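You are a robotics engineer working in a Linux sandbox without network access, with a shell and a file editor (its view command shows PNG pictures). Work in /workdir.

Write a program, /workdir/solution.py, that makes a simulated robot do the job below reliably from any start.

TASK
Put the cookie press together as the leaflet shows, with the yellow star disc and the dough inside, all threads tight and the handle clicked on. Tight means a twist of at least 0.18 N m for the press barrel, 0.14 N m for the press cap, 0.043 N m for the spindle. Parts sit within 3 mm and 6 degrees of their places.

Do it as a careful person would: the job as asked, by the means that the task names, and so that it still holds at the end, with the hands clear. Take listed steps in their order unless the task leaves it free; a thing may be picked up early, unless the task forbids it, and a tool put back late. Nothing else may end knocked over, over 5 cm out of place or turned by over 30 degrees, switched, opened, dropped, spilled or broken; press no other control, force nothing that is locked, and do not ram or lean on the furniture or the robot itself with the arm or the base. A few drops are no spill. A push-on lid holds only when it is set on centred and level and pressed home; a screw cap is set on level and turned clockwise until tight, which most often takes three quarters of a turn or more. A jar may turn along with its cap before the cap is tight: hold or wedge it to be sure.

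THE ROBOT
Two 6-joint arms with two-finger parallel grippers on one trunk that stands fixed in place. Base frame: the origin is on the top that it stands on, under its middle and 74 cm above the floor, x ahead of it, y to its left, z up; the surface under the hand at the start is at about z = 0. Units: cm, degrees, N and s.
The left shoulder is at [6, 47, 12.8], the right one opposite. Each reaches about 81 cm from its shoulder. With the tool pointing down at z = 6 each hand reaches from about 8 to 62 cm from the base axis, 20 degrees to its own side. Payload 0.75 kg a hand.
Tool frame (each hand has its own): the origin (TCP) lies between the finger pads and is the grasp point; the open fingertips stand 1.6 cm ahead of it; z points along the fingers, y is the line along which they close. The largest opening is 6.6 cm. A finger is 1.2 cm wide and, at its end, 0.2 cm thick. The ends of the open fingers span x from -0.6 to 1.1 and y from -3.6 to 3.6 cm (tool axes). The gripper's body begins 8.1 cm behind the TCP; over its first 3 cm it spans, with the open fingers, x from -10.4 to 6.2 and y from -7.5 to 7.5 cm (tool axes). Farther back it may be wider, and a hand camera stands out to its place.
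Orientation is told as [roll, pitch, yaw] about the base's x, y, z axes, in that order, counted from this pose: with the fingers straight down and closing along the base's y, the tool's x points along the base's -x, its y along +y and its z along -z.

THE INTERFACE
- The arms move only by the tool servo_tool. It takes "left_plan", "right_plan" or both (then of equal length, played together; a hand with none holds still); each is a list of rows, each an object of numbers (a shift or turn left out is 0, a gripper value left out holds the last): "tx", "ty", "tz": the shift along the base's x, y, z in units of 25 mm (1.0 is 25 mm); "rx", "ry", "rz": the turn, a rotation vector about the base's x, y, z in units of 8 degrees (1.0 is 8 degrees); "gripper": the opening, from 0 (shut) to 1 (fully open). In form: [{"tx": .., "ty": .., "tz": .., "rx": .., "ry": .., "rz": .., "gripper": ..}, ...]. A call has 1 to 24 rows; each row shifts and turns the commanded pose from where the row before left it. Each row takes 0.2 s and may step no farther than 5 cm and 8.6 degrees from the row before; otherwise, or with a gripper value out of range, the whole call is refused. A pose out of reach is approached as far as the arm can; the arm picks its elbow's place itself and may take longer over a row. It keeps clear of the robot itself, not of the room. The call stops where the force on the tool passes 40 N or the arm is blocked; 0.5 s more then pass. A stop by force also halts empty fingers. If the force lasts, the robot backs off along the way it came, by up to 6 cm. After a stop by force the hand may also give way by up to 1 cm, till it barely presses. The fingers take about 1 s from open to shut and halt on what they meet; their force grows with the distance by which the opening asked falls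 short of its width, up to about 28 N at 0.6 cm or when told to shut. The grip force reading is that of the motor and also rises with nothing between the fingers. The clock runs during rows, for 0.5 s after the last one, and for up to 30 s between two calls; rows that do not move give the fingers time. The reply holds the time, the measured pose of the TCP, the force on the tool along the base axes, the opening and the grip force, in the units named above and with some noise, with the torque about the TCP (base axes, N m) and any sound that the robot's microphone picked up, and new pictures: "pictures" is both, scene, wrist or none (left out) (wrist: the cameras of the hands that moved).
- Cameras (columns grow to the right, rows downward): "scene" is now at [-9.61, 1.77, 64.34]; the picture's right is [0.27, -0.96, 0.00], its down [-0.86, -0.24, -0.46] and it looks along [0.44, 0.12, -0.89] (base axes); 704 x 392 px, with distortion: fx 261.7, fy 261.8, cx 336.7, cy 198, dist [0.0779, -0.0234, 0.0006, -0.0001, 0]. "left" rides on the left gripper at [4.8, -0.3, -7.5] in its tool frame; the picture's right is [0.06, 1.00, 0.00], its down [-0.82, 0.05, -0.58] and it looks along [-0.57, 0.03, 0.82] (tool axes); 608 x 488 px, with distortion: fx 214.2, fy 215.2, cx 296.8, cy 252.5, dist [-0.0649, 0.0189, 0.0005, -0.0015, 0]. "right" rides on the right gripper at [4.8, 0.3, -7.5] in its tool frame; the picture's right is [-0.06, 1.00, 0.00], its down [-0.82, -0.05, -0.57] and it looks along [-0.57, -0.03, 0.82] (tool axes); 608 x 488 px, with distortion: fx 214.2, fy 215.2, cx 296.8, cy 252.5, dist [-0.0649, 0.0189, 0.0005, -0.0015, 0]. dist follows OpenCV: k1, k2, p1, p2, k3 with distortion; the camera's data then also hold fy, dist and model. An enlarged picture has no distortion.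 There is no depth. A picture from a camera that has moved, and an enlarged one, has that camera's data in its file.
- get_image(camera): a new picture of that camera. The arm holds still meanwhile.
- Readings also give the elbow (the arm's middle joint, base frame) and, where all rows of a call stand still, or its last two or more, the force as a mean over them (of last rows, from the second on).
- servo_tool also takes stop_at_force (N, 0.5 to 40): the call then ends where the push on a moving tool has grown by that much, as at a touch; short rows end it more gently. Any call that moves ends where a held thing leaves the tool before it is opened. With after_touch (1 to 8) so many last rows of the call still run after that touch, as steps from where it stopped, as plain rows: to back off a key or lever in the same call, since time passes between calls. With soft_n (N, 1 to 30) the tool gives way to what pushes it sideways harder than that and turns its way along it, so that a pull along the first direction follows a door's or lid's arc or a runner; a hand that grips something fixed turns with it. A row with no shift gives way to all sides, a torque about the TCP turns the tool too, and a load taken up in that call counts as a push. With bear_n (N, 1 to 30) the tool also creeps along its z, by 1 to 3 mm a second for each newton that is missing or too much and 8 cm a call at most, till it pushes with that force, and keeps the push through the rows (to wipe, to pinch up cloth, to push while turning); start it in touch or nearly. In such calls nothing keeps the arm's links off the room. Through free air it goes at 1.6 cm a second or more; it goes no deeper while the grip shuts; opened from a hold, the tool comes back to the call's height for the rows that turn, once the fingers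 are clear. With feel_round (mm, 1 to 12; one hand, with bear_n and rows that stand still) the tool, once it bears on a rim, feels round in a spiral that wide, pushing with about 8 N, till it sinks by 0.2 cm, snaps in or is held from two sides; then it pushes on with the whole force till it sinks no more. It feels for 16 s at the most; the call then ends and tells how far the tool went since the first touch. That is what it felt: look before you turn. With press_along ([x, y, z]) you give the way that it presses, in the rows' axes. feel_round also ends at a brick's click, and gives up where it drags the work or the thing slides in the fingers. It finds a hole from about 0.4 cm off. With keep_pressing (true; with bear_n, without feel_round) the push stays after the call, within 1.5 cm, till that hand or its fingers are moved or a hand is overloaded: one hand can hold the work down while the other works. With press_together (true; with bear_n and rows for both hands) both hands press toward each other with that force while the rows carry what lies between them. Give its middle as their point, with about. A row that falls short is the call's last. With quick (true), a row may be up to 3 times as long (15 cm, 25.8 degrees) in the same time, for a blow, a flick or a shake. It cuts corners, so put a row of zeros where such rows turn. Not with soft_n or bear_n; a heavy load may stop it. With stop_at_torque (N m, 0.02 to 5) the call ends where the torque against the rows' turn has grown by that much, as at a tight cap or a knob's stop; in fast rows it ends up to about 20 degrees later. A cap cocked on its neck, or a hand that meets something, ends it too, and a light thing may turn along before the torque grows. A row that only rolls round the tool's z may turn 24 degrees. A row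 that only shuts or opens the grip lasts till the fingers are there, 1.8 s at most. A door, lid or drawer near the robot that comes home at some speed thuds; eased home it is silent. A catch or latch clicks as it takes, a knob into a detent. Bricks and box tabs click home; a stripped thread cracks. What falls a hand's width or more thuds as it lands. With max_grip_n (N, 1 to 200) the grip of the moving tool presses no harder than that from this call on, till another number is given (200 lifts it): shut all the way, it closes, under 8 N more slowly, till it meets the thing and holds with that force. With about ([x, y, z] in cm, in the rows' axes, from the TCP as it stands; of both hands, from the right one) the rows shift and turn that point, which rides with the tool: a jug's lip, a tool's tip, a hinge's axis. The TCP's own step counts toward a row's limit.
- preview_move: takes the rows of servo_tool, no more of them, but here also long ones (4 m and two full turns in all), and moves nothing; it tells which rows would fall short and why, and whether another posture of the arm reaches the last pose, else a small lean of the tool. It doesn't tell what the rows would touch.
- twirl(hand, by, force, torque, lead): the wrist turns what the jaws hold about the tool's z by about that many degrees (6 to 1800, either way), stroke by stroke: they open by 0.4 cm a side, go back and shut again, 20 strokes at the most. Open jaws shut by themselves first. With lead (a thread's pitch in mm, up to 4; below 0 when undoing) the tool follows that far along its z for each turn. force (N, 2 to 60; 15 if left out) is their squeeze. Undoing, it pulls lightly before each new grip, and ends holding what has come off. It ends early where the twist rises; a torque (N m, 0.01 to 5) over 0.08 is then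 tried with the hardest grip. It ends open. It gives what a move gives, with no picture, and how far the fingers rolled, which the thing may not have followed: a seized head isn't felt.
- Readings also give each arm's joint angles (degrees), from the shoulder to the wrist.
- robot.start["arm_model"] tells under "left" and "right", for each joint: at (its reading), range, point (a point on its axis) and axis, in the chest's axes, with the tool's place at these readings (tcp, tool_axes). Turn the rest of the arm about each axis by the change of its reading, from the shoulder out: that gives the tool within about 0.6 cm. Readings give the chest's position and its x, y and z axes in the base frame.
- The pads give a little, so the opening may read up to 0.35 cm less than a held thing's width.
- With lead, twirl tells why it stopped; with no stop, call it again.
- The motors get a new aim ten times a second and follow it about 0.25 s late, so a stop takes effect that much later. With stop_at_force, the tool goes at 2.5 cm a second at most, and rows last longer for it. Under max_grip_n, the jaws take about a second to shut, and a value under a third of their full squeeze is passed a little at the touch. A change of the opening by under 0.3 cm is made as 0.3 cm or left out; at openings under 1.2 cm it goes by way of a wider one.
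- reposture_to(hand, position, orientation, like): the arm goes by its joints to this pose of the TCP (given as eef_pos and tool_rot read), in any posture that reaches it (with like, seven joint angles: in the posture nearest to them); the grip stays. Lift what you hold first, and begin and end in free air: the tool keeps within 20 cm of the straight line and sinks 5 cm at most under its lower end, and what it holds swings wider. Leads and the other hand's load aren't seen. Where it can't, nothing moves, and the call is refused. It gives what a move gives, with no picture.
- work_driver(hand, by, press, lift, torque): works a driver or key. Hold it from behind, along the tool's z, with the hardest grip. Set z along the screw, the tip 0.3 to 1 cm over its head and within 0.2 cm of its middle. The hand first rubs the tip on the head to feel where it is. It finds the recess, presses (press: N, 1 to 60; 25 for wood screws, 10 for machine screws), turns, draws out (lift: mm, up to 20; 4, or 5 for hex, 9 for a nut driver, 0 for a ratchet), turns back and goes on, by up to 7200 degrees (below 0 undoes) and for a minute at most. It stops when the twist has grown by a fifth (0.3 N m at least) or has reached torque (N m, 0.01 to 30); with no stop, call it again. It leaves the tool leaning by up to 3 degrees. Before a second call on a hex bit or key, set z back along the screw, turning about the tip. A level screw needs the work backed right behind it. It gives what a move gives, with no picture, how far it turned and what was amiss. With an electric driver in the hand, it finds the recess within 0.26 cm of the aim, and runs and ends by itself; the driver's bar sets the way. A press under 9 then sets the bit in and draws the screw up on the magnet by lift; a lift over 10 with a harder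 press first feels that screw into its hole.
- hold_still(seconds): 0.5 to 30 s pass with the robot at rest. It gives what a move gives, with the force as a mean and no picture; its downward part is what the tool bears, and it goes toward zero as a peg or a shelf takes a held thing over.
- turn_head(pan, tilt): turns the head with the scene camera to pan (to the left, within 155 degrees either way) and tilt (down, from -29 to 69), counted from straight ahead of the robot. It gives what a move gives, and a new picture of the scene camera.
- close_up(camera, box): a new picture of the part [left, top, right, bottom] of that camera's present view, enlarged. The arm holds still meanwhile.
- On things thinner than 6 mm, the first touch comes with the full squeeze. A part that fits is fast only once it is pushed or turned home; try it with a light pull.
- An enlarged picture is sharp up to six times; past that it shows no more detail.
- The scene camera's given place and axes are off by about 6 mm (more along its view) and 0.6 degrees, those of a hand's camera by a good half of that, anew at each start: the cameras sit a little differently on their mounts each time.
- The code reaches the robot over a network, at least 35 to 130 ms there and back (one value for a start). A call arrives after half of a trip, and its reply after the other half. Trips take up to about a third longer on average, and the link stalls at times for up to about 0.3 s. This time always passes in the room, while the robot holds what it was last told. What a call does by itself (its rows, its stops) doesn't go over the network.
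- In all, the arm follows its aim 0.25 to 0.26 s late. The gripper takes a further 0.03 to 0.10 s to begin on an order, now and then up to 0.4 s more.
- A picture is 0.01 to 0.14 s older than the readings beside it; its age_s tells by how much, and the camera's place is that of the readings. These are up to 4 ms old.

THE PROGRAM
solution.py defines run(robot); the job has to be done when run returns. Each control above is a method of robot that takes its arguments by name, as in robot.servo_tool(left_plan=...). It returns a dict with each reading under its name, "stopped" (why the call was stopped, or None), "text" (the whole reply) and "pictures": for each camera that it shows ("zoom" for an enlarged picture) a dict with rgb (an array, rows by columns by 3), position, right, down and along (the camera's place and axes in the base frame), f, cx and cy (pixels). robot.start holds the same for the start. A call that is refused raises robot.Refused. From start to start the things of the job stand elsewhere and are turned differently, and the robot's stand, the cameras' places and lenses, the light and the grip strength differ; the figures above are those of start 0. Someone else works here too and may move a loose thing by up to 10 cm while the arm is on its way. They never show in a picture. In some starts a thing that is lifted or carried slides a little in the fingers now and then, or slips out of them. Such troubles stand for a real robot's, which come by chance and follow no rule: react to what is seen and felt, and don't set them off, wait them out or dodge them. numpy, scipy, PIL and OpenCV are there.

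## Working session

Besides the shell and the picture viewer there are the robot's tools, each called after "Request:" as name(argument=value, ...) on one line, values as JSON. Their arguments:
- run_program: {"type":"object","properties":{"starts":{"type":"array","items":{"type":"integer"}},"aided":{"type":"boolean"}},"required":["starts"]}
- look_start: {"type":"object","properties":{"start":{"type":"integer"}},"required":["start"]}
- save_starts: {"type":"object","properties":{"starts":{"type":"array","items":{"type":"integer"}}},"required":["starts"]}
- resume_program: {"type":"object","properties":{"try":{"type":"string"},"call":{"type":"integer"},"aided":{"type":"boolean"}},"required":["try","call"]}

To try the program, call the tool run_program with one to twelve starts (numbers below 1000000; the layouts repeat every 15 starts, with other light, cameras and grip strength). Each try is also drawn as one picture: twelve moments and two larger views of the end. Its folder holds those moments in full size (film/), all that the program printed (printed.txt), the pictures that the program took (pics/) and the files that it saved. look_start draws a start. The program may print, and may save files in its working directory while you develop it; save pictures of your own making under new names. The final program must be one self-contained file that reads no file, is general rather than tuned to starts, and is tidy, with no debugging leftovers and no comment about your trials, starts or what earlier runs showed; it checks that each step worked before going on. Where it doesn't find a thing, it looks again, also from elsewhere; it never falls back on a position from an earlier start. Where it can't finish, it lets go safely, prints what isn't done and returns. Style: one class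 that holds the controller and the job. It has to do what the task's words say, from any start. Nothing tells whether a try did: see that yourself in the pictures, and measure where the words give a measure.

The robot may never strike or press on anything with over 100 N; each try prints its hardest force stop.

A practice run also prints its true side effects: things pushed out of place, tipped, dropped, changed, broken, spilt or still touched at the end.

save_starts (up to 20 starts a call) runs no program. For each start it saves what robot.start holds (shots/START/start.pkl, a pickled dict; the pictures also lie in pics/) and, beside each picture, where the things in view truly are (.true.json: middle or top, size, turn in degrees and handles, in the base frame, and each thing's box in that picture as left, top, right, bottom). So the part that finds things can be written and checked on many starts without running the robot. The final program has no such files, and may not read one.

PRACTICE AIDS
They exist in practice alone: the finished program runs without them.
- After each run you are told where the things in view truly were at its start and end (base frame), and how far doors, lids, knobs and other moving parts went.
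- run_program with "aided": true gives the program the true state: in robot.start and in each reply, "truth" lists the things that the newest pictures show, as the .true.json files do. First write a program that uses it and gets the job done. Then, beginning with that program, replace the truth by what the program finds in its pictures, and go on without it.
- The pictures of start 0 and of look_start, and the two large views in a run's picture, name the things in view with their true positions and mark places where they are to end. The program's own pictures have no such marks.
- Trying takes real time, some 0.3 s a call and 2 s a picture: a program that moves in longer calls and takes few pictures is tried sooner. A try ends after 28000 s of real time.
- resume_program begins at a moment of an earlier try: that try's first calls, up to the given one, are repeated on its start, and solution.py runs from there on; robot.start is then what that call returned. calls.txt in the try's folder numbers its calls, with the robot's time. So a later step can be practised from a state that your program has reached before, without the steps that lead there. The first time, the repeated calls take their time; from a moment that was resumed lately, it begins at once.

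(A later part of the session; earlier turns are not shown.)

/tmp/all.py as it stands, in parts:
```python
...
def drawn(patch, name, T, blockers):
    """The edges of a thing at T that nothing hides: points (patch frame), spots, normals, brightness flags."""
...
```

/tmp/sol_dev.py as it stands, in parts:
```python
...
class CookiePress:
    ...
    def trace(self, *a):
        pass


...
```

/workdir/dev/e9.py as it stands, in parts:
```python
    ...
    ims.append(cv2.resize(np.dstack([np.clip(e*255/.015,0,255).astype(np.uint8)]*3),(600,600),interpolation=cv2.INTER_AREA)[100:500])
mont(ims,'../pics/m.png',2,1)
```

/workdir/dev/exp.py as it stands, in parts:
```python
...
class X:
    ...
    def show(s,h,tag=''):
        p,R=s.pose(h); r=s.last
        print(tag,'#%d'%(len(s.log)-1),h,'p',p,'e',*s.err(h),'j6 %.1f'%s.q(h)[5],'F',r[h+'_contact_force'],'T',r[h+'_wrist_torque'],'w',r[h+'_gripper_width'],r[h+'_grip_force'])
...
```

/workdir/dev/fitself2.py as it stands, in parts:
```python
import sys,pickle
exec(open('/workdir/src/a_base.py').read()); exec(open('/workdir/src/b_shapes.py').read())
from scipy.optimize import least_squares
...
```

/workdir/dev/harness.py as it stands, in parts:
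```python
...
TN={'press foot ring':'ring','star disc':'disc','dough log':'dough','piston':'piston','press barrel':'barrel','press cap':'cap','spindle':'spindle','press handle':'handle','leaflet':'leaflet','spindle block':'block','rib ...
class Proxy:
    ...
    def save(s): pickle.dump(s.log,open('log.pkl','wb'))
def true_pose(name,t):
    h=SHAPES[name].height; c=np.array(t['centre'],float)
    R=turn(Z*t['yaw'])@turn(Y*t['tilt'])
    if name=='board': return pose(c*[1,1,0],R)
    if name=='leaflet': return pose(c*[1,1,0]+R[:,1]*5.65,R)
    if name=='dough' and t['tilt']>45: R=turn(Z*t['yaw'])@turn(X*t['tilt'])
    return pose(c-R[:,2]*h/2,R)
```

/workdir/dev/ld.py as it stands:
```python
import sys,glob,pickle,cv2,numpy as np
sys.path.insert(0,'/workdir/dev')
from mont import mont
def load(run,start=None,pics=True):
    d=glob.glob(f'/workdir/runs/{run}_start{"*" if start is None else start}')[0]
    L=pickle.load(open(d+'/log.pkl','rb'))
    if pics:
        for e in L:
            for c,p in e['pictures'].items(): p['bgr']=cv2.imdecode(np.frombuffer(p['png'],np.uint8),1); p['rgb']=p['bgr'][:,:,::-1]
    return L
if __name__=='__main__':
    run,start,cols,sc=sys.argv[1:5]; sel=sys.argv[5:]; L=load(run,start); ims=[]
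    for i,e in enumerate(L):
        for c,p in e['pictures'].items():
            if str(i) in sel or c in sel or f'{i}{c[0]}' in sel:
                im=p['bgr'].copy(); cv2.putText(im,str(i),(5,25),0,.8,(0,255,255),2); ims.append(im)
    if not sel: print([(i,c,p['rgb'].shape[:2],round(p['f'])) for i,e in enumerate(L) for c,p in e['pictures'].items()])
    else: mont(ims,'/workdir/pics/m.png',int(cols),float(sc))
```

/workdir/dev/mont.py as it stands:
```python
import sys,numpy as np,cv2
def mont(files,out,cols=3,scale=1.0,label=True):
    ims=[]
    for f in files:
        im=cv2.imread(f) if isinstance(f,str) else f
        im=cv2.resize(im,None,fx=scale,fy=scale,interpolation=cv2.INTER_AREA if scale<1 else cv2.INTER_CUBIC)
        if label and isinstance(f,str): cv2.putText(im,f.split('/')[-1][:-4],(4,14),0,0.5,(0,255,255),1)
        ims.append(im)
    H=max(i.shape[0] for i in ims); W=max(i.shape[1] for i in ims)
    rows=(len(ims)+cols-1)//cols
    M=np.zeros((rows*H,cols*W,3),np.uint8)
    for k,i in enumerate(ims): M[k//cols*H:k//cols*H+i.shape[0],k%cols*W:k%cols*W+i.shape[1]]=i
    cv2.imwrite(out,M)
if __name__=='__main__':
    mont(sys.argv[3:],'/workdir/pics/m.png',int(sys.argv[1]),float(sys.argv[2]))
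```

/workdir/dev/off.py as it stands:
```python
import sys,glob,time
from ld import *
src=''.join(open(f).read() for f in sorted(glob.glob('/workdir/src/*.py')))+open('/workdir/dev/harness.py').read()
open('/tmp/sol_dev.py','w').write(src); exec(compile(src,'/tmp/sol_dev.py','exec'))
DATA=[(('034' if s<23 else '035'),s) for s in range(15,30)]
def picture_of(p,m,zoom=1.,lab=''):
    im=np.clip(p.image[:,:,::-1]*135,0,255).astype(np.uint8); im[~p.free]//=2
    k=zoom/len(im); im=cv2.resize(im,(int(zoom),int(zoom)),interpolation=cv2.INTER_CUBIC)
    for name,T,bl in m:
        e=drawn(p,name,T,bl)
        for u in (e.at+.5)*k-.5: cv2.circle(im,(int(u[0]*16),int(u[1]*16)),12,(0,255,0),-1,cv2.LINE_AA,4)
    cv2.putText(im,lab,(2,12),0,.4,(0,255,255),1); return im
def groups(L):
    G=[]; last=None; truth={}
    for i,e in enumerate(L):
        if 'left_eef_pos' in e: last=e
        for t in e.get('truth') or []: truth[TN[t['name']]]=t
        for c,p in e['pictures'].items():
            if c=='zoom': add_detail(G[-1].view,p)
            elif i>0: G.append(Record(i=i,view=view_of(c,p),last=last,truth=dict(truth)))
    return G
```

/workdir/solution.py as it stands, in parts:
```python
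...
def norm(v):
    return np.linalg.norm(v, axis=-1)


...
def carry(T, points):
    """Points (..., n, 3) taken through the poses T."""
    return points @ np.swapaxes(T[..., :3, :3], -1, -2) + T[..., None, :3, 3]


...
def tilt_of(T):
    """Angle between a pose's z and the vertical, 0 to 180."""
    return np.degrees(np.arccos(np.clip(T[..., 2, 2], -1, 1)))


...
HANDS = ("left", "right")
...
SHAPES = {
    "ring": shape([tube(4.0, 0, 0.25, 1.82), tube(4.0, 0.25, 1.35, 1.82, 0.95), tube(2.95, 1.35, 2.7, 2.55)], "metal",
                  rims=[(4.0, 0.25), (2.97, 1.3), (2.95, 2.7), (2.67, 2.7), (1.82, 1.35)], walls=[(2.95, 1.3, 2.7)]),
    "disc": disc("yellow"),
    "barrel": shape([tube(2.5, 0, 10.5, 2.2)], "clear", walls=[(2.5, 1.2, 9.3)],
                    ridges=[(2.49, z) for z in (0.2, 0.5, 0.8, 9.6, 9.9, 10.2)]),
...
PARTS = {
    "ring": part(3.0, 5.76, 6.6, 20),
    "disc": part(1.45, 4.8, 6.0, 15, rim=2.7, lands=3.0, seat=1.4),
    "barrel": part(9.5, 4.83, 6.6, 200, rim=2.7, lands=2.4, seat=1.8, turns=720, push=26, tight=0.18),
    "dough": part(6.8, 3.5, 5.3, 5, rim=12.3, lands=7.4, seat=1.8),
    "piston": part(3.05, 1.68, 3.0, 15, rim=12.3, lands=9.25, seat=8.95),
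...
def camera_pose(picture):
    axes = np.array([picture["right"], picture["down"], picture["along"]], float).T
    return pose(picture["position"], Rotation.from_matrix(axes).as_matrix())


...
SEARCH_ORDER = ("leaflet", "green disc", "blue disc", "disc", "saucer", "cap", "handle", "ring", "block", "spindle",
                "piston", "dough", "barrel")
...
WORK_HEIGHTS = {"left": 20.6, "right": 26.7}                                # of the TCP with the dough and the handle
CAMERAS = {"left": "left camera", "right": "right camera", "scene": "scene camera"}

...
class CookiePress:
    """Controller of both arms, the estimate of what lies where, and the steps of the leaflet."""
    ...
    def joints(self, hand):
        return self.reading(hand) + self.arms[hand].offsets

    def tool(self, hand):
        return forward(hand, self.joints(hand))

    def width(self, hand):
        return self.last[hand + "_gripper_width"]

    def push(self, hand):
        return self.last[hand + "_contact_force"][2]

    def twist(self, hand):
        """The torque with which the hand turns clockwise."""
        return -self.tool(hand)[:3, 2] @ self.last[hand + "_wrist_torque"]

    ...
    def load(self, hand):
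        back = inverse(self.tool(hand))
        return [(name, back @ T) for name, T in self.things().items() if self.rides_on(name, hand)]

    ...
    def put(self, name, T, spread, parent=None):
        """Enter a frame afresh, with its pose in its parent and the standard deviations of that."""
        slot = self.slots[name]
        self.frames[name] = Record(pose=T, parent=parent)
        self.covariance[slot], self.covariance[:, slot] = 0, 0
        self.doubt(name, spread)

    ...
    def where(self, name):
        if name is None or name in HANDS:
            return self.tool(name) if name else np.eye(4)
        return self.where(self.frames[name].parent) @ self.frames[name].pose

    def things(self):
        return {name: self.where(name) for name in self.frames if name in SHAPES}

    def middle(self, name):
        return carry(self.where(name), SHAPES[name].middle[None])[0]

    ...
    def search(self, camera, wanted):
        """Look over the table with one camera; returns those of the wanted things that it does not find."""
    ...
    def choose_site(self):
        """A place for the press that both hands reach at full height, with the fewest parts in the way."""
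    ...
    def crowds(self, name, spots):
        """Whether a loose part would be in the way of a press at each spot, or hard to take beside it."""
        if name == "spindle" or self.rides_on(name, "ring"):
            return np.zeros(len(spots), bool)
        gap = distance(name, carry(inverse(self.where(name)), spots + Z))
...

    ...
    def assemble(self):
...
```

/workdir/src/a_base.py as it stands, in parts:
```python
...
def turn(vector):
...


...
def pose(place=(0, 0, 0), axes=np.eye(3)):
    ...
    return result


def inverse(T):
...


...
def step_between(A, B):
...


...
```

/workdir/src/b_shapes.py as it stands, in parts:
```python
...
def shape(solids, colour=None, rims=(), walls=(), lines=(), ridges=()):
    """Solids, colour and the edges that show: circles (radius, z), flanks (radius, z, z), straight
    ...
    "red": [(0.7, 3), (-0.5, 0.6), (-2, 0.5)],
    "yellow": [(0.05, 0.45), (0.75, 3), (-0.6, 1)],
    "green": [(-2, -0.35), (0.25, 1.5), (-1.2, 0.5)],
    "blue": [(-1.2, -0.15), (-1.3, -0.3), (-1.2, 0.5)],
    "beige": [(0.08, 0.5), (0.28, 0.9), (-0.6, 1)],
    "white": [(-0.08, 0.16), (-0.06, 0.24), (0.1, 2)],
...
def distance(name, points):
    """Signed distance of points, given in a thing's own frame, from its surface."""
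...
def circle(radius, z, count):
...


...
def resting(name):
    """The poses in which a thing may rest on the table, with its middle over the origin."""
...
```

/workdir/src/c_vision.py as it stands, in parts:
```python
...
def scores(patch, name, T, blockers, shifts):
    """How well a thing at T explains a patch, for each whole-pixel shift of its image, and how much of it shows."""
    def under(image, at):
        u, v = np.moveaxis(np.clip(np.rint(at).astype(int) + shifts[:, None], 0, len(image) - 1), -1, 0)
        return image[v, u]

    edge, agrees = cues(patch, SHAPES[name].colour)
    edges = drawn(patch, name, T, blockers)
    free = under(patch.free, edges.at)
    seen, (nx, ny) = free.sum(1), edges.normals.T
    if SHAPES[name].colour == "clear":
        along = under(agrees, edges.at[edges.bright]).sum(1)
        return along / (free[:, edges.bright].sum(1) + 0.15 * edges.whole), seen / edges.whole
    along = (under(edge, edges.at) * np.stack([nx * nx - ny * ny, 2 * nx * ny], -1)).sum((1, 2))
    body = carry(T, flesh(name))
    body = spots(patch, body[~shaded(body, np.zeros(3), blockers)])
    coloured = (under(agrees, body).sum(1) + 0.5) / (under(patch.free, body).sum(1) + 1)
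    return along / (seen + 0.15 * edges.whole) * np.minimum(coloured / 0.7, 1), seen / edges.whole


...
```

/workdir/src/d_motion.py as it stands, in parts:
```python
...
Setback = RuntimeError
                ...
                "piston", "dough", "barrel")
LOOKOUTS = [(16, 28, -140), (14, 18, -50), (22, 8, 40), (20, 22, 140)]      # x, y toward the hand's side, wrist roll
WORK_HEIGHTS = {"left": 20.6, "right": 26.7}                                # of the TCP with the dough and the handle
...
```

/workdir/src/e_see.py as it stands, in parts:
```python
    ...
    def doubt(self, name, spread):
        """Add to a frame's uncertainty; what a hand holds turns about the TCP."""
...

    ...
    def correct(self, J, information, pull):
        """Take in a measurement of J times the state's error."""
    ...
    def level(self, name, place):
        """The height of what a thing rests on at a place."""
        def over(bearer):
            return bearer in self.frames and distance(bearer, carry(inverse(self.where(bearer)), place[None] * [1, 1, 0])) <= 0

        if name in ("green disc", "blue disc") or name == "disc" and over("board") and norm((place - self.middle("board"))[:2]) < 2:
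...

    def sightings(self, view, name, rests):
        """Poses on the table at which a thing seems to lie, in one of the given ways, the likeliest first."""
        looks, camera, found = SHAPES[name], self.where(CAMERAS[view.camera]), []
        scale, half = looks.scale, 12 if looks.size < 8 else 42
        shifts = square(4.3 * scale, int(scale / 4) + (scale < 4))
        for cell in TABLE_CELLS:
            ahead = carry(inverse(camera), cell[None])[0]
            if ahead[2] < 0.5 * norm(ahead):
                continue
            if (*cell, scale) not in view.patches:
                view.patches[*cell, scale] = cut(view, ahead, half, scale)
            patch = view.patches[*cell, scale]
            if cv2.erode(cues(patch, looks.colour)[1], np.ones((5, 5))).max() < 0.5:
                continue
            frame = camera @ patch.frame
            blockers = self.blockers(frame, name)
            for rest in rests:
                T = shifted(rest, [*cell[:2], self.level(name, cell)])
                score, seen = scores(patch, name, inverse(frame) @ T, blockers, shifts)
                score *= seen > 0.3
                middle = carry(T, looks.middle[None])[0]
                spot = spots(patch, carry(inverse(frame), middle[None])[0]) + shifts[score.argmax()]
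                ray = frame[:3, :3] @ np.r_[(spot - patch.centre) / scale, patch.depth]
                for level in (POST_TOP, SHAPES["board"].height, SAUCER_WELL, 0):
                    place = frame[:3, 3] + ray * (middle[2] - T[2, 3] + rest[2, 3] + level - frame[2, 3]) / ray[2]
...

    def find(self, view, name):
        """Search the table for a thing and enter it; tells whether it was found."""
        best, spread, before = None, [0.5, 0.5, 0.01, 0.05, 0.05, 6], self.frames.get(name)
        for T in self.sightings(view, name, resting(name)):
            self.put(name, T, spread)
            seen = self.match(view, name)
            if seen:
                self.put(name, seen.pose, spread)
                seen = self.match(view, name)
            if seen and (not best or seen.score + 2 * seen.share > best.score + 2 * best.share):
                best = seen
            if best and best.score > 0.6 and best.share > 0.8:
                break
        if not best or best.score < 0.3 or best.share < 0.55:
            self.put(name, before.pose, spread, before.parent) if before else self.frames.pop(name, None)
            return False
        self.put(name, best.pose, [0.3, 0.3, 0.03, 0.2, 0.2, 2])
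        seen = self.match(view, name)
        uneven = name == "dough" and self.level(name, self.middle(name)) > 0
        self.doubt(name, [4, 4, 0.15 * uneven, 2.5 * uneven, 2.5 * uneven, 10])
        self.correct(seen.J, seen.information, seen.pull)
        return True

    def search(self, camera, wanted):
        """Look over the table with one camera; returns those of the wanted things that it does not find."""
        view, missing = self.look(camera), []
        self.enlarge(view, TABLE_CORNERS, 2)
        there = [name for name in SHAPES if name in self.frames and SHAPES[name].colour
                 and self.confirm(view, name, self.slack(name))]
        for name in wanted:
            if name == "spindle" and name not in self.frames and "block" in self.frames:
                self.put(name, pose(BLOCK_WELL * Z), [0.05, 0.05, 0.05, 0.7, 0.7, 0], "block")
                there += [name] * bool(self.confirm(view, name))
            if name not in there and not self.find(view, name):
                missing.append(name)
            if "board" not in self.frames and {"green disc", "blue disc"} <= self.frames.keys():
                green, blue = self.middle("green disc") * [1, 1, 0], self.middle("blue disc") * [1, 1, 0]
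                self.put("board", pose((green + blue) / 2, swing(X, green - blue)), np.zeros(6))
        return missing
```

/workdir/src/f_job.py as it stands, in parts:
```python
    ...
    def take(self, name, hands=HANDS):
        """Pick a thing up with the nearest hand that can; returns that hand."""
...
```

```bash
cd /workdir; cat > dev/trace.py <<'EOF'
def traced(name,show=None):
    f=getattr(CookiePress,name)
    def g(s,*a,**k):
        t0=time.process_time()
        r=f(s,*a,**k)
        txt=show(s,r,*a) if show else ''
        if txt is not None: print('#%d %s(%s)'%(len(s.robot.log)-1,name,','.join(x if isinstance(x,str) else '%.0f'%x for x in a if isinstance(x,(str,int,float)))),txt,'[%.0fs]'%(time.process_time()-t0) if time.process_time()-t0>4 else '')
        return r
    setattr(CookiePress,name,g)
def est_err(s,n):
    last=[e for e in s.robot.log[-12:] if e.get('truth')]
    t=next((t for e in last[::-1] for t in e['truth'] if TN[t['name']]==n),None)
    if not t or n not in s.frames: return None
    return s.middle(n)-t['centre'],t
def show_obs(s,r,cam,*close):
    o=''.join(' %s%s'%(n[:3],{True:'+',False:'!',None:'?'}[v]) for n,v in r.items())
    for n in close:
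        e=est_err(s,n)
        if e: o+=' | %s err %s tilt %.1f/%s'%(n,e[0],tilt_of(s.where(n)),e[1]['tilt'])
        if n in s.frames and s.frames[n].parent in HANDS:
            T=s.frames[n].pose; o+=' inhand %s %s'%(T[:3,3]+PARTS[n].grip*T[:3,2],T[:2,2]*57.3)
    return o
def show_survey(s,r):
    o=''
    for n in s.things():
        t=s.robot.truth.get(n)
        if t and n not in('leaflet','board'):
            d=s.middle(n)-t['centre']
            if norm(d)>.5: o+=' %s%s'%(n,d.round(1))
    return o
def hand_state(s,h): return 'tcp %s j6 %.0f F %.0f tw %.2f w %.2f'%(s.tool(h)[:3,3],s.joints(h)[5],s.push(h),s.twist(h),s.width(h))
traced('observe',show_obs); traced('survey',show_survey)
traced('calibrate',lambda s,r,h:'%s sd %s'%(s.arms[h].offsets,np.sqrt(np.diag(s.covariance)[s.slots[CAMERAS[h]]])))
traced('approach',lambda s,r,h,*a:'None' if r is None else 'to %s lean %.0f q %s'%(r[:3,3],180-tilt_of(r),s.joints(h).round()))
traced('creep',lambda s,r,h,T,*a:None if r and norm((s.tool(h)-T)[:3,3])<.12 else '%s miss %s '%(r,(s.tool(h)-T)[:3,3])+hand_state(s,h))
for n in('grip','roll','bear','release'): traced(n,lambda s,r,h,*a:hand_state(s,h))
traced('choose_site',lambda s,r:r)
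for n in('take','set_down','fit_part','insert'): traced(n)
def true_vote(s,view):
    t=s.robot.truth['barrel']; return s.where('barrel')[:3,2]@true_pose('barrel',t)[:3,2]
CookiePress.end_vote=true_vote
def run(robot):
    R=Proxy(robot); t0=time.process_time()
    try: CookiePress(R).assemble()
    except Exception: traceback.print_exc(limit=-6,file=sys.stdout)
    finally: R.save(); print('cpu %.0f calls %d'%(time.process_time()-t0,len(R.log)))
EOF
cat > mk.sh <<'EOF'
#!/bin/bash
cd /workdir; cat src/*.py dev/harness.py dev/trace.py > solution.py; python3 -m pyflakes solution.py 2>/dev/null | head; python3 -c "import solution"
EOF
chmod +x mk.sh; ./mk.sh
cat > dev/e6.py <<'EOF'
from off import *
for r,s in DATA[int(sys.argv[1])::int(sys.argv[2])]:
    L=load(r,s); G=groups(L); c=CookiePress(Record(start=L[0])); g=G[0]; t0=time.time(); o=''
    del g.view.pictures[5:]
    c.look=lambda cam:g.view; c.enlarge=lambda *a:None
    truth={}
    for x in G[::-1]: truth|=x.truth
    c.put('scene camera',camera_pose(g.view.pictures[0]),[.6,.6,.8,.6,.6,.6])
    miss=c.search('scene',SEARCH_ORDER); E={}
    for n,T in c.things().items():
        P=true_pose(n,truth[n]); m=SHAPES[n].middle[None]; d=(carry(T,m)-carry(P,m))[0]; k=0 if n in('handle','leaflet','board') else 2
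        E[n]=d,np.degrees(np.arccos(min(1,abs(T[:3,k]@P[:3,k]))))
    med=np.median([d for d,a in E.values()],0)
    print(s,'%.0fs'%(time.time()-t0),miss,med,[(n,(d-med).round(1),round(a)) for n,(d,a) in E.items() if norm(d-med)>.9 or a>3],'site',c.choose_site(),[n for n in PARTS if c.crowds(n,c.choose_site()[None])[0]],flush=True)
EOF
cd dev; (python3 e6.py 0 2 & python3 e6.py 1 2; wait) 2>&1 | sort
```

```text
                                                                                                                                       ~~~~~~~~~~~~~^^
                                       ~~~~~~~~~~^^^^^^
                      ~~~~~~~~~~~^^^^^^
                 ~~~~~~~~~~~^^^^^^^^^^^^^
             ~~~^^^^^^^^^^^^^^^^^^^^^^^^^^^^^^^^^^^^^^^^^^^^
    costs += sum(self.crowds(name, spots) for name in PARTS) + (np.arange(len(spots)) > 0)
    costs += sum(self.crowds(name, spots) for name in PARTS) + (np.arange(len(spots)) > 0)
    gap = distance(name, carry(inverse(self.where(name)), spots + Z))
    print(s,'%.0fs'%(time.time()-t0),miss,med,[(n,(d-med).round(1),round(a)) for n,(d,a) in E.items() if norm(d-med)>.9 or a>3],'site',c.choose_site(),[n for n in PARTS if c.crowds(n,c.choose_site()[None])[0]],flush=True)
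    return self.where(self.frames[name].parent) @ self.frames[name].pose
  File "/tmp/sol_dev.py", line 1365, in <genexpr>
  File "/tmp/sol_dev.py", line 1365, in choose_site
  File "/tmp/sol_dev.py", line 1372, in crowds
  File "/tmp/sol_dev.py", line 871, in where
  File "/workdir/dev/e6.py", line 14, in <module>
15 70s [] [ 0.12 -0.85  0.23] [('leaflet', array([0.1, 0.5, 0.9]), 1)] site [12.  -2.5  0. ] ['piston']
16 70s [] [ 0.64 -0.   -0.42] [] site [12.  -2.5  0. ] []
17 67s [] [0.91 0.09 0.19] [] site [13.62 -2.87  0.  ] []
18 61s [] [-0.32 -0.22  0.14] [] site [18.1 -1.7  0. ] []
19 75s [] [-0.83 -0.26  0.46] [('leaflet', array([-0.1,  0.4,  0.9]), 1), ('handle', array([ 0.6, -0.6, -0.5]), 0)] site [12.  -2.5  0. ] []
20 67s [] [1.12 0.05 0.34] [('leaflet', array([-0.3,  0.6,  1.3]), 0)] site [12.  -2.5  0. ] []
21 63s [] [-0.03  0.07  0.17] [] site [12.  -2.5  0. ] []
22 75s [] [ 1.04 -0.1   0.12] [] site [12.  -2.5  0. ] []
24 72s [] [-0.13  0.11  0.53] [('leaflet', array([-0.7, -0.1,  1.2]), 1), ('dough', array([ 0.7,  0.6, -0.7]), 3)] site [23. -2.  0.] ['handle']
26 65s [] [-0.46 -0.11  0.09] [] site [12. -2.  0.] []
28 66s [] [ 0.23 -0.67 -0.16] [] site [22. -2.  0.] []
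KeyError: 'dough'
Traceback (most recent call last):
```

```bash
cd /workdir/dev; cat > e8.py <<'EOF'
from off import *
import cProfile,pstats
r,s=DATA[8]
L=load(r,s); G=groups(L); c=CookiePress(Record(start=L[0])); g=G[0]
del g.view.pictures[5:]
c.look=lambda cam:g.view; c.enlarge=lambda *a:None
c.put('scene camera',camera_pose(g.view.pictures[0]),[.6,.6,.8,.6,.6,.6])
m0=c.match; ims=[]
def match(v,n):
    x=m0(v,n)
    if n=='dough' and x: print(c.middle(n),tilt_of(x.pose),'%.2f %.2f %.2f'%(x.score,x.share,x.seen)); ims.append(picture_of(x.patch,[(n,x.T,x.blockers)],240))
    return x
c.match=match
cProfile.run("print(c.search('scene',SEARCH_ORDER))",'/tmp/prof')
print(g.truth['dough']['centre'],g.truth['dough']['tilt'],g.truth['saucer']['centre'],c.middle('saucer'))
pstats.Stats('/tmp/prof').sort_stats('tottime').print_stats(12)
mont(ims,'../pics/m.png',5,1)
EOF
python3 e8.py | cut -c1-150
```

```text
[20.53 32.17  3.6 ] 0.10532079645783714 0.74 0.51 0.81
[20.47 32.09  3.58] 0.22571213821736158 0.74 0.51 0.81
[21.39 33.09  2.  ] 90.04481908646099 0.58 0.51 1.00
[21.15 32.81  1.99] 90.03150003807829 0.59 0.53 1.00
[ 15.06 -12.38   3.6 ] 0.1484595437799092 0.38 0.34 0.92
[ 15.55 -11.35   3.58] 0.18076755621036392 0.38 0.39 0.92
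[-1.36 12.79  3.2 ] 89.99247682925588 0.45 0.50 1.00
[-1.41 12.96  3.14] 89.97871904793786 0.48 0.53 1.00
[-0.19 19.53  4.8 ] 0.06345094106993227 0.36 0.24 1.00
[-0.26 19.75  4.82] 0.05882566491259189 0.37 0.18 1.00
['dough']
[20.9, 30.5, 4.2] 3 [17.8, 32.1, 0.4] [16.83 33.08  0.79]
Sun Jan  3 02:57:42 2027    /tmp/prof

         9234033 function calls (9191644 primitive calls) in 70.680 seconds

   Ordered by: internal time
   List reduced from 279 to 12 due to restriction <12>

   ncalls  tottime  percall  cumtime  percall filename:lineno(function)
    17930   28.137    0.002   32.475    0.002 /tmp/sol_dev.py:473(under)
   336864    7.685    0.000    7.685    0.000 {method 'reduce' of 'numpy.ufunc' objects}
     2370    4.140    0.002    5.191    0.002 /tmp/sol_dev.py:363(pixels)
      474    2.891    0.006   12.245    0.026 /tmp/sol_dev.py:407(cut)
    14845    2.654    0.000    7.044    0.000 /tmp/sol_dev.py:341(shaded)
    41411    2.235    0.000    3.192    0.000 /tmp/sol_dev.py:263(distance)
     6544    1.434    0.000    5.777    0.001 /tmp/sol_dev.py:446(cues)
     5032    1.416    0.000   46.876    0.009 /tmp/sol_dev.py:471(scores)
     3230    1.241    0.000    1.241    0.000 {remap}
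    62329    0.863    0.000    1.004    0.000 /tmp/sol_dev.py:49(carry)
```

View /workdir/pics/m.png

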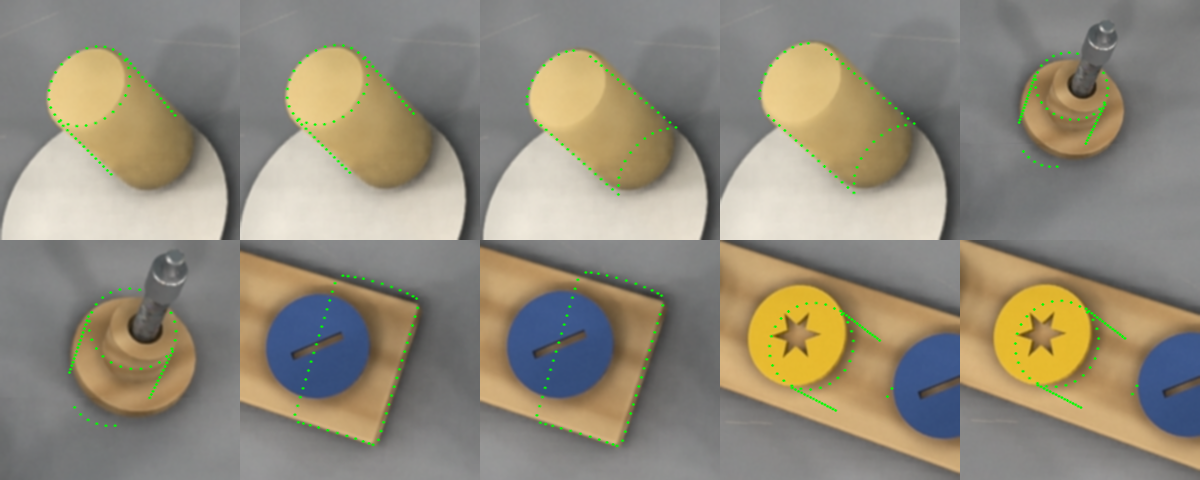

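```bash
cd /workdir; python3 - <<'EOF'
p='src/c_vision.py'; s=open(p).read()
s=s.replace('''        u, v = np.moveaxis(np.clip(np.rint(at).astype(int) + shifts[:, None], 0, len(image) - 1), -1, 0)
        return image[v, u]
''','''        places = np.add.outer(shifts @ [1, len(image)], np.rint(at).astype(int) @ [1, len(image)])
        return image.reshape(-1, *image.shape[2:]).take(places, 0, mode="clip")
''')
s=s.replace("along = (under(edge, edges.at) * np.stack([nx * nx - ny * ny, 2 * nx * ny], -1)).sum((1, 2))","along = np.tensordot(under(edge, edges.at), np.stack([nx * nx - ny * ny, 2 * nx * ny], -1))")
open(p,'w').write(s)
p='src/e_see.py'; s=open(p).read()
s=s.replace('''            return bearer in self.frames and distance(bearer, carry(inverse(self.where(bearer)), place[None] * [1, 1, 0])) <= 0
''','''            return bearer in self.frames and distance(bearer, (inverse(self.where(bearer)) @ [*place[:2], 0.4, 1])[:3]) < 0
''')
a=s.index('    def find('); b=s.index('    def search(')
s=s[:a]+'''    def find(self, view, name):
        """Search the table for a thing and enter it; tells whether it was found."""
        eye, centre = self.where(CAMERAS[view.camera])[:3, 3], SHAPES[name].middle
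        before, tries = self.frames.pop(name, None), []
        for T in self.sightings(view, name):
            uneven = name == "dough" and self.level(name, T[:3, 3]) > 0
            spread = [0.5, 0.5, 0.03 + 0.1 * uneven, 0.2 + 2 * uneven, 0.2 + 2 * uneven, 6]
            for _ in range(2):
                self.put(name, T, spread)
                seen = self.match(view, name)
                if seen:
                    axes, ray = turn(step_between(T, seen.pose)[5] * Z) @ T[:3, :3], carry(seen.pose, centre[None])[0] - eye
                    T = pose(eye + ray * (carry(T, centre[None])[0] - eye)[2] / ray[2] - axes @ centre, axes)
            tries.append((seen.score + 2 * seen.share if seen else 0, T, spread))
            if tries[-1][0] > 2.2:
                break
        worth, T, spread = max(tries, key=lambda entry: entry[0], default=(0, None, None))
        if worth < (1.75 if name != "leaflet" else 1.2):
            self.put(name, before.pose, np.zeros(6), before.parent) if before else self.frames.pop(name, None)
            return False
        self.put(name, T, spread)
        seen = self.match(view, name)
        self.doubt(name, [4, 4, 0, 0, 0, 10])
        self.correct(seen.J, seen.information, seen.pull)
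        return True

'''+s[b:]
s=s.replace("def sightings(self, view, name, rests):","def sightings(self, view, name):").replace("lie, in one of the given ways, the likeliest first","lie, the likeliest first").replace("for rest in rests:","for rest in resting(name):")
open(p,'w').write(s)
EOF
cd dev; (python3 e6.py 0 2 & python3 e6.py 1 2; wait) 2>&1 | sort | cut -c1-220
```

```text
15 41s [] [-0.14 -0.69 -0.  ] [('leaflet', array([0.8, 0.3, 0. ]), 0)] site [12.  -2.5  0. ] ['piston']
16 39s [] [ 0.46  0.21 -0.  ] [] site [12.  -2.5  0. ] []
17 39s [] [ 0.81  0.19 -0.  ] [] site [13.57 -2.8   0.  ] []
18 36s [] [-0.45 -0.13  0.  ] [] site [17.88 -1.65 -0.  ] []
19 41s [] [-0.92 -0.04 -0.  ] [] site [12.  -2.5  0. ] []
20 37s [] [ 0.66  0.12 -0.  ] [] site [12.  -2.5  0. ] []
21 37s [] [-0.06  0.17 -0.  ] [] site [12.  -2.5  0. ] []
22 40s [] [ 0.89 -0.09  0.  ] [] site [12.  -2.5  0. ] []
23 37s [] [-0.54  1.02  0.  ] [('dough', array([-0.4, -0. , -0. ]), 7)] site [12.11 -1.08  0.  ] []
24 39s [] [-0.23  0.16 -0.  ] [] site [23. -2.  0.] ['handle']
25 36s [] [-0.23 -0.27 -0.  ] [] site [23. -2.  0.] []
26 38s [] [-0.51 -0.03  0.  ] [] site [12. -2.  0.] []
27 37s [] [-1.4  -0.13  0.  ] [] site [12.  -2.5  0. ] ['dough']
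28 36s [] [ 0.1  -0.66 -0.  ] [] site [22. -2.  0.] []
29 35s [] [-0.09 -0.29 -0.  ] [] site [19. -2.  0.] []
```

```bash
cd /workdir; ./mk.sh
```

```text
(no output)
```

Request:
run_program(starts=[2], aided=true)

```text
start 2: the program ran to its end; ended at 120 s after 122 calls; force stops 0; side effects: none; picture: runs/036_start2/film.png
truly, at the start (base frame, cm): press foot ring middle [12.8, -2.9, 1.4], turned -146.0 degrees; star disc middle [2.4, 22.5, 2.4], turned -61.0 degrees; dough log middle [12.9, 14.5, 3.6], turned -16.0 degrees; piston middle [12.4, -29.6, 1.4], turned 55.0 degrees; press barrel middle [34.0, 11.2, 2.5], turned 44.0 degrees; press cap middle [19.8, -44.3, 1.3], turned -5.0 degrees; spindle middle [17.2, -16.7, 5.8], turned -82.0 degrees; press handle middle [20.9, -34.4, 1.2], turned -118.0 degrees; leaflet middle [45.7, -30.0, 13.3], turned -81.0 degrees; spindle block middle [17.2, -16.7, 1.8], turned -82.0 degrees; dough saucer middle [20.5, 33.0, 0.4], turned -90.0 degrees; ribbon disc middle [3.7, 14.8, 2.4], turned -41.0 degrees; disc board middle [2.4, 22.5, 1.1], turned -81.0 degrees; flower disc middle [1.2, 30.2, 2.4], turned -81.0 degrees
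truly, at the end (base frame, cm): press foot ring middle [12.7, -3.0, 1.4], turned -146.0 degrees; star disc middle [12.6, -3.0, 1.6], turned -41.0 degrees; dough log middle [12.9, 14.5, 3.6], turned -16.0 degrees; piston middle [12.4, -29.6, 1.4], turned 55.0 degrees; press barrel middle [34.0, 11.2, 2.5], turned 44.0 degrees; press cap middle [19.8, -44.3, 1.3], turned -5.0 degrees; spindle middle [17.2, -16.7, 5.8], turned -82.0 degrees; press handle middle [20.9, -34.4, 1.2], turned -118.0 degrees; spindle block middle [17.2, -16.7, 1.8], turned -82.0 degrees; ribbon disc middle [3.7, 14.8, 2.4], turned -41.0 degrees; disc board middle [2.4, 22.5, 1.1], turned -81.0 degrees; flower disc middle [1.2, 30.2, 2.4], turned -81.0 degrees; leaflet middle [45.7, -30.0, 13.3], turned -81.0 degrees; dough saucer middle [20.5, 33.0, 0.4], turned -90.0 degrees
#40 calibrate(left) [-0.66  0.25 -0.39  2.57 -1.76  2.44] sd [0.04 0.04 0.22 0.06 0.08 0.34] 
#70 calibrate(right) [-0.71  0.35 -0.36 -0.52  2.51  0.76] sd [0.04 0.04 0.21 0.06 0.09 0.35] 
#70 choose_site() [12.78 -2.97  0.  ] 
#75 survey()  green disc[ 0.5  0.3 -0. ] saucer[ 0.6 -0.1 -0. ] cap[-0.6 -0.1 -0. ] 
#78 approach(left,4) to [ 2.83 22.74  3.66] lean 0 q [-97. -12. 135.   0.  57. 143.] 
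#80 observe(left,disc)  blu+ dou? gre+ sau? rin? spi? blo? dis+ | disc err [0.42 0.22 0.01] tilt 0.0/0 
#83 observe(left,disc)  blu+ dou? gre! sau? rin? spi? blo? dis+ | disc err [0.42 0.23 0.01] tilt 0.0/0 
#88 observe(left,disc)  blu+ dou? gre! sau? rin? spi? blo? dis+ | disc err [0.42 0.22 0.01] tilt 0.1/0 
#91 grip(left,disc) tcp [ 2.66 22.7   3.61] j6 143 F 3 tw 0.03 w 4.82 
#94 observe(left,disc)  blu+ dou? gre! sau? rin? spi? blo? dis+ | disc err [0.44 0.21 0.01] tilt 0.2/0 inhand [ 0.07  0.   -0.06] [-0.05  0.01] 
#94 take(disc)  
#96 approach(left,1) to [12.71 -2.93  4.3 ] lean 0 q [-82.  34.  73.   0.  73. 138.] 
#99 observe(left,ring,disc)  spi? blo? dou? blu? pis? han? gre? sau? cap? rin+ dis+ | ring err [-0.04 -0.04 -0.05] tilt 0.0/0 | disc err [ 0.01  0.05 -0.07] tilt 0.2/1 inhand [ 0.08  0.   -0.08] [0.06 0.02] 
#104 observe(left,ring,disc)  spi? blo? dou? blu+ pis? han? gre? sau? cap? rin+ dis+ | ring err [-0.06 -0.04 -0.05] tilt 0.0/0 | disc err [-0.05  0.02 -0.02] tilt 0.2/1 inhand [ 0.09  0.01 -0.08] [0.12 0.02] 
#112 observe(left,ring,disc)  spi? blo? dou? blu? pis? han? gre? sau? cap? rin+ dis+ | ring err [-0.06 -0.03 -0.05] tilt 0.1/0 | disc err [ 0.05 -0.02 -0.09] tilt 0.2/1 inhand [ 0.1   0.01 -0.08] [0.25 0.03] 
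#114 insert(left,disc)  
#115 bear(left,0) tcp [12.66 -2.88  4.35] j6 138 F -1 tw -0.04 w 4.82 
#116 release(left,ring) tcp [12.67 -2.83  4.36] j6 138 F -2 tw -0.04 w 6.02 
#119 creep(left) True miss [-0.09  0.   -0.17] tcp [12.59 -2.83  4.99] j6 138 F -8 tw 0.00 w 6.02 
#122 observe(left,disc)  rin+ spi? blo? dou? blu! pis? han? gre? sau? cap? dis! | disc err [0.12 0.05 0.  ] tilt 0.1/0 
Traceback (most recent call last):
  File "solution.py", line 1566, in run
    try: CookiePress(R).assemble()
         ~~~~~~~~~~~~~~~~~~~~~~~^^
  File "solution.py", line 1489, in assemble
    self.fit_part(name)
    ~~~~~~~~~~~~~^^^^^^
  File "solution.py", line 1527, in g
    r=f(s,*a,**k)
  File "solution.py", line 1476, in fit_part
    raise Setback(f"the {name} is not in its place")
RuntimeError: the disc is not in its place
cpu 45 calls 123
```

```bash
cd /workdir; python3 - <<'EOF'
p='dev/trace.py'; s=open(p).read()
s=s.replace("def true_vote(",'''import os
os.makedirs('dbg',exist_ok=True)
def picture_of(p,m,zoom=1.,lab=''):
    im=np.clip(p.image[:,:,::-1]*135,0,255).astype(np.uint8); im[~p.free]//=2
    k=zoom/len(im); im=cv2.resize(im,(int(zoom),int(zoom)),interpolation=cv2.INTER_CUBIC)
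    for name,T,bl in m:
        e=drawn(p,name,T,bl)
        for u in (e.at+.5)*k-.5: cv2.circle(im,(int(u[0]*16),int(u[1]*16)),12,(0,255,0),-1,cv2.LINE_AA,4)
    cv2.putText(im,lab,(2,12),0,.4,(0,255,255),1); return im
match0=CookiePress.match
def match(s,view,name):
    x=match0(s,view,name)
    if x and hasattr(s.robot,'log'):
        k=len(s.robot.log)-1; s.count=getattr(s,'count',0)+1
        cv2.imwrite('dbg/%04d_%s_%04d.jpg'%(k,name.replace(' ',''),s.count),picture_of(x.patch,[(name,x.T,x.blockers)],300,'%d %s sc%.2f sh%.2f se%.2f su%.0f'%(k,name[:3],x.score,x.share,x.seen,x.surprise)))
    return x
CookiePress.match=match
def true_vote(''')
s=s.replace("for n,v in r.items())","for n,v in r.items() if v is not None or n in close)")
s=s.replace("    finally: R.save();","    finally: R.save(); pickle.dump({f:open('dbg/'+f,'rb').read() for f in os.listdir('dbg')},open('dbg.pkl','wb')); __import__('shutil').rmtree('dbg');")
s=s.replace("traceback.print_exc(limit=-6,file=sys.stdout)","print(*[l for l in traceback.format_exc().split('\\n') if not l.startswith('    ') and ', in g' not in l],sep=' | ')")
open(p,'w').write(s)
p='src/d_motion.py'; s=open(p).read()
s=s.replace("[(16, 28, -140), (14, 18, -50), (22, 8, 40), (20, 22, 140)]","[(30, 24, -140), (16, 20, -50), (18, 6, 40), (5, 24, 140)]")
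open(p,'w').write(s)
EOF
cat > dev/dbg.py <<'EOF'
# python3 dbg.py RUN START cols scale pattern... : overlays of matches
import sys,glob,pickle,re,cv2,numpy as np
from mont import mont
run,start,cols,sc=sys.argv[1:5]
D=pickle.load(open(glob.glob(f'/workdir/runs/{run}_start{start}')[0]+'/dbg.pkl','rb'))
ims=[cv2.imdecode(np.frombuffer(D[f],np.uint8),1) for f in sorted(D) if any(re.search(p,f) for p in sys.argv[5:])]
print(len(ims)); mont(ims[:24],'/workdir/pics/m.png',int(cols),float(sc))
EOF
cd dev; python3 ld.py 036 2 3 0.7 80 82 98 111 121 122
```

```text
(no output)
```

View /workdir/pics/m.png

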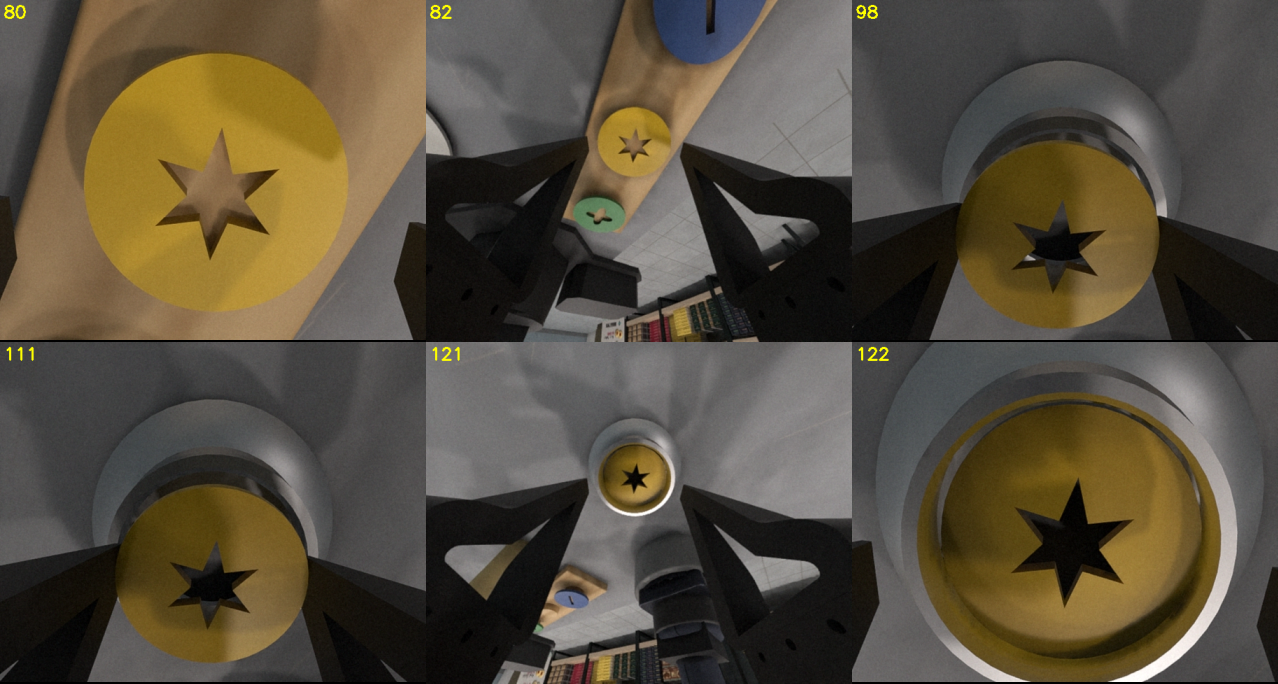

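```bash
cd /workdir; python3 - <<'EOF'
p='src/b_shapes.py'; s=open(p).read()
s=s.replace('"yellow": [(0.05, 0.45), (0.75, 3), (-0.6, 1)]','"yellow": [(0.05, 0.5), (0.75, 3), (-1.5, 1)]').replace('"beige": [(0.08, 0.5), (0.28, 0.9), (-0.6, 1)]','"beige": [(0.08, 0.5), (0.25, 0.9), (-1.0, 1)]')
open(p,'w').write(s)
p='src/f_job.py'; s=open(p).read()
s=s.replace('''            raise Setback(f"the {name} is not in its place")''','''            print(f"the {name} is not in its place")''')
open(p,'w').write(s)
EOF
./mk.sh
```

```text
(no output)
```

Request:
run_program(starts=[2], aided=true)

```text
start 2: the program ran to its end; ended at 196 s after 206 calls; force stops 0; side effects: none; picture: runs/037_start2/film.png
truly, at the start (base frame, cm): press foot ring middle [12.8, -2.9, 1.4], turned -146.0 degrees; star disc middle [2.4, 22.5, 2.4], turned -61.0 degrees; dough log middle [12.9, 14.5, 3.6], turned -16.0 degrees; piston middle [12.4, -29.6, 1.4], turned 55.0 degrees; press barrel middle [34.0, 11.2, 2.5], turned 44.0 degrees; press cap middle [19.8, -44.3, 1.3], turned -5.0 degrees; spindle middle [17.2, -16.7, 5.8], turned -82.0 degrees; press handle middle [20.9, -34.4, 1.2], turned -118.0 degrees; leaflet middle [45.7, -30.0, 13.3], turned -81.0 degrees; spindle block middle [17.2, -16.7, 1.8], turned -82.0 degrees; dough saucer middle [20.5, 33.0, 0.4], turned -90.0 degrees; ribbon disc middle [3.7, 14.8, 2.4], turned -41.0 degrees; disc board middle [2.4, 22.5, 1.1], turned -81.0 degrees; flower disc middle [1.2, 30.2, 2.4], turned -81.0 degrees
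truly, at the end (base frame, cm): press foot ring middle [12.8, -2.9, 1.4], turned -146.0 degrees; star disc middle [12.8, -3.0, 1.6], turned -40.0 degrees; dough log middle [12.9, 14.5, 3.6], turned -16.0 degrees; piston middle [12.4, -29.6, 1.4], turned 55.0 degrees; press barrel middle [31.8, 12.2, 5.3], turned -130.0 degrees; press cap middle [19.8, -44.3, 1.3], turned -5.0 degrees; spindle middle [17.2, -16.7, 5.8], turned -82.0 degrees; press handle middle [20.9, -34.4, 1.2], turned -118.0 degrees; dough saucer middle [20.5, 33.0, 0.4], turned -90.0 degrees; ribbon disc middle [3.7, 14.8, 2.4], turned -41.0 degrees; disc board middle [2.4, 22.5, 1.1], turned -81.0 degrees; leaflet middle [45.7, -30.0, 13.3], turned -81.0 degrees; spindle block middle [17.2, -16.7, 1.8], turned -82.0 degrees; flower disc middle [1.2, 30.2, 2.4], turned -81.0 degrees
02  0.  ] [ 0.33 -0.23] 
#124 insert(left,disc)  
#125 bear(left,0) tcp [12.86 -3.02  4.5 ] j6 137 F 1 tw -0.02 w 4.82 
#126 release(left,ring) tcp [12.86 -3.02  4.49] j6 137 F 1 tw -0.03 w 6.02 
#129 creep(left) True miss [-0.    0.03 -0.33] tcp [12.86 -2.99  4.96] j6 137 F -7 tw 0.00 w 6.02 
#132 observe(left,disc)  rin+ blu! dis+ | disc err [-0.06  0.06 -0.04] tilt 0.1/0 
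#135 fit_part(disc)  
#140 survey()  green disc[0.5 0.2 0. ] saucer[ 0.6 -0.1 -0.1] cap[-0.8 -0.1 -0. ] handle[-0.5 -0.2 -0. ] piston[-0.5  0.  -0. ] 
#140 approach(left,0) None 
#140 approach(left,0) None 
#142 approach(left,0) to [35.26  9.79  8.5 ] lean 0 q [-52.  27.  81.   0.  73.  -5.] 
#144 observe(left,barrel)  bar+ | barrel err [ 0.24 -0.31 -0.01] tilt 90.0/90 
#149 approach(left,0) to [35.27  9.8  11.  ] lean 0 q [-52.  26.  77.  -0.  77.  -5.] 
#151 observe(left,barrel)  bar+ | barrel err [ 0.25 -0.31 -0.01] tilt 90.0/90 
#157 approach(left,7) to [34.25 10.89  2.69] lean 37 q [-37.  26.  86. -37.  78. -68.] 
#159 observe(left,barrel)  dou+ bar+ | barrel err [ 0.29 -0.32 -0.02] tilt 90.0/90 
#162 observe(left,barrel)  dou+ bar+ | barrel err [ 0.29 -0.32 -0.02] tilt 90.0/90 
#177 observe(left,barrel)  bar+ | barrel err [ 0.29 -0.32 -0.03] tilt 90.0/90 
#179 grip(left,barrel) tcp [34.29 10.89  2.66] j6 -62 F 3 tw -0.03 w 4.90 
#182 observe(left,barrel)  bar+ | barrel err [ 0.19 -0.31 -0.08] tilt 90.0/90 inhand [-3.49 -0.03 -2.4 ] [-45.68  -0.51] 
#182 take(barrel)  
#185 approach(left,2) to [31.88 11.85  5.27] lean 53 q [ -72.   37.   80.   43.   95. -131.] 
#187 observe(left,barrel)  sau+ bar+ | barrel err [ 0.22 -0.19 -0.08] tilt 1.0/1 inhand [-3.49 -0.03 -2.38] [-45.76  -0.54] 
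#197 bear(left,0) tcp [31.93 11.83  5.22] j6 -132 F 0 tw -0.04 w 4.90 
#198 release(left) tcp [31.98 11.83  5.24] j6 -132 F 1 tw -0.04 w 6.61 
#200 creep(left) True miss [ 0.07  0.08 -0.28] tcp [32.05 11.91  5.75] j6 -132 F -7 tw 0.03 w 6.61 
#201 set_down(left)  
#204 approach(left,6) to [32.06 11.99  9.5 ] lean 0 q [ -53.   15.   83.    0.   81. -122.] 
#206 observe(left,barrel)  dou+ sau+ bar! | barrel err [ 0.26 -0.21 -0.05] tilt 0.0/0 
Traceback (most recent call last): |   File "solution.py", line 1583, in run |   File "solution.py", line 1489, in assemble |   File "solution.py", line 1466, in fit_part |   File "solution.py", line 1390, in fetch |   File "solution.py", line 1227, in take |   File "solution.py", line 1160, in see | RuntimeError: the barrel is not where it was | 
cpu 50 calls 207
```

```bash
cd /workdir/dev; python3 dbg.py 037 2 4 1 '0(14[4]|162|177|182|187|206)_barrel' '0132_disc'
```

```text
8
```

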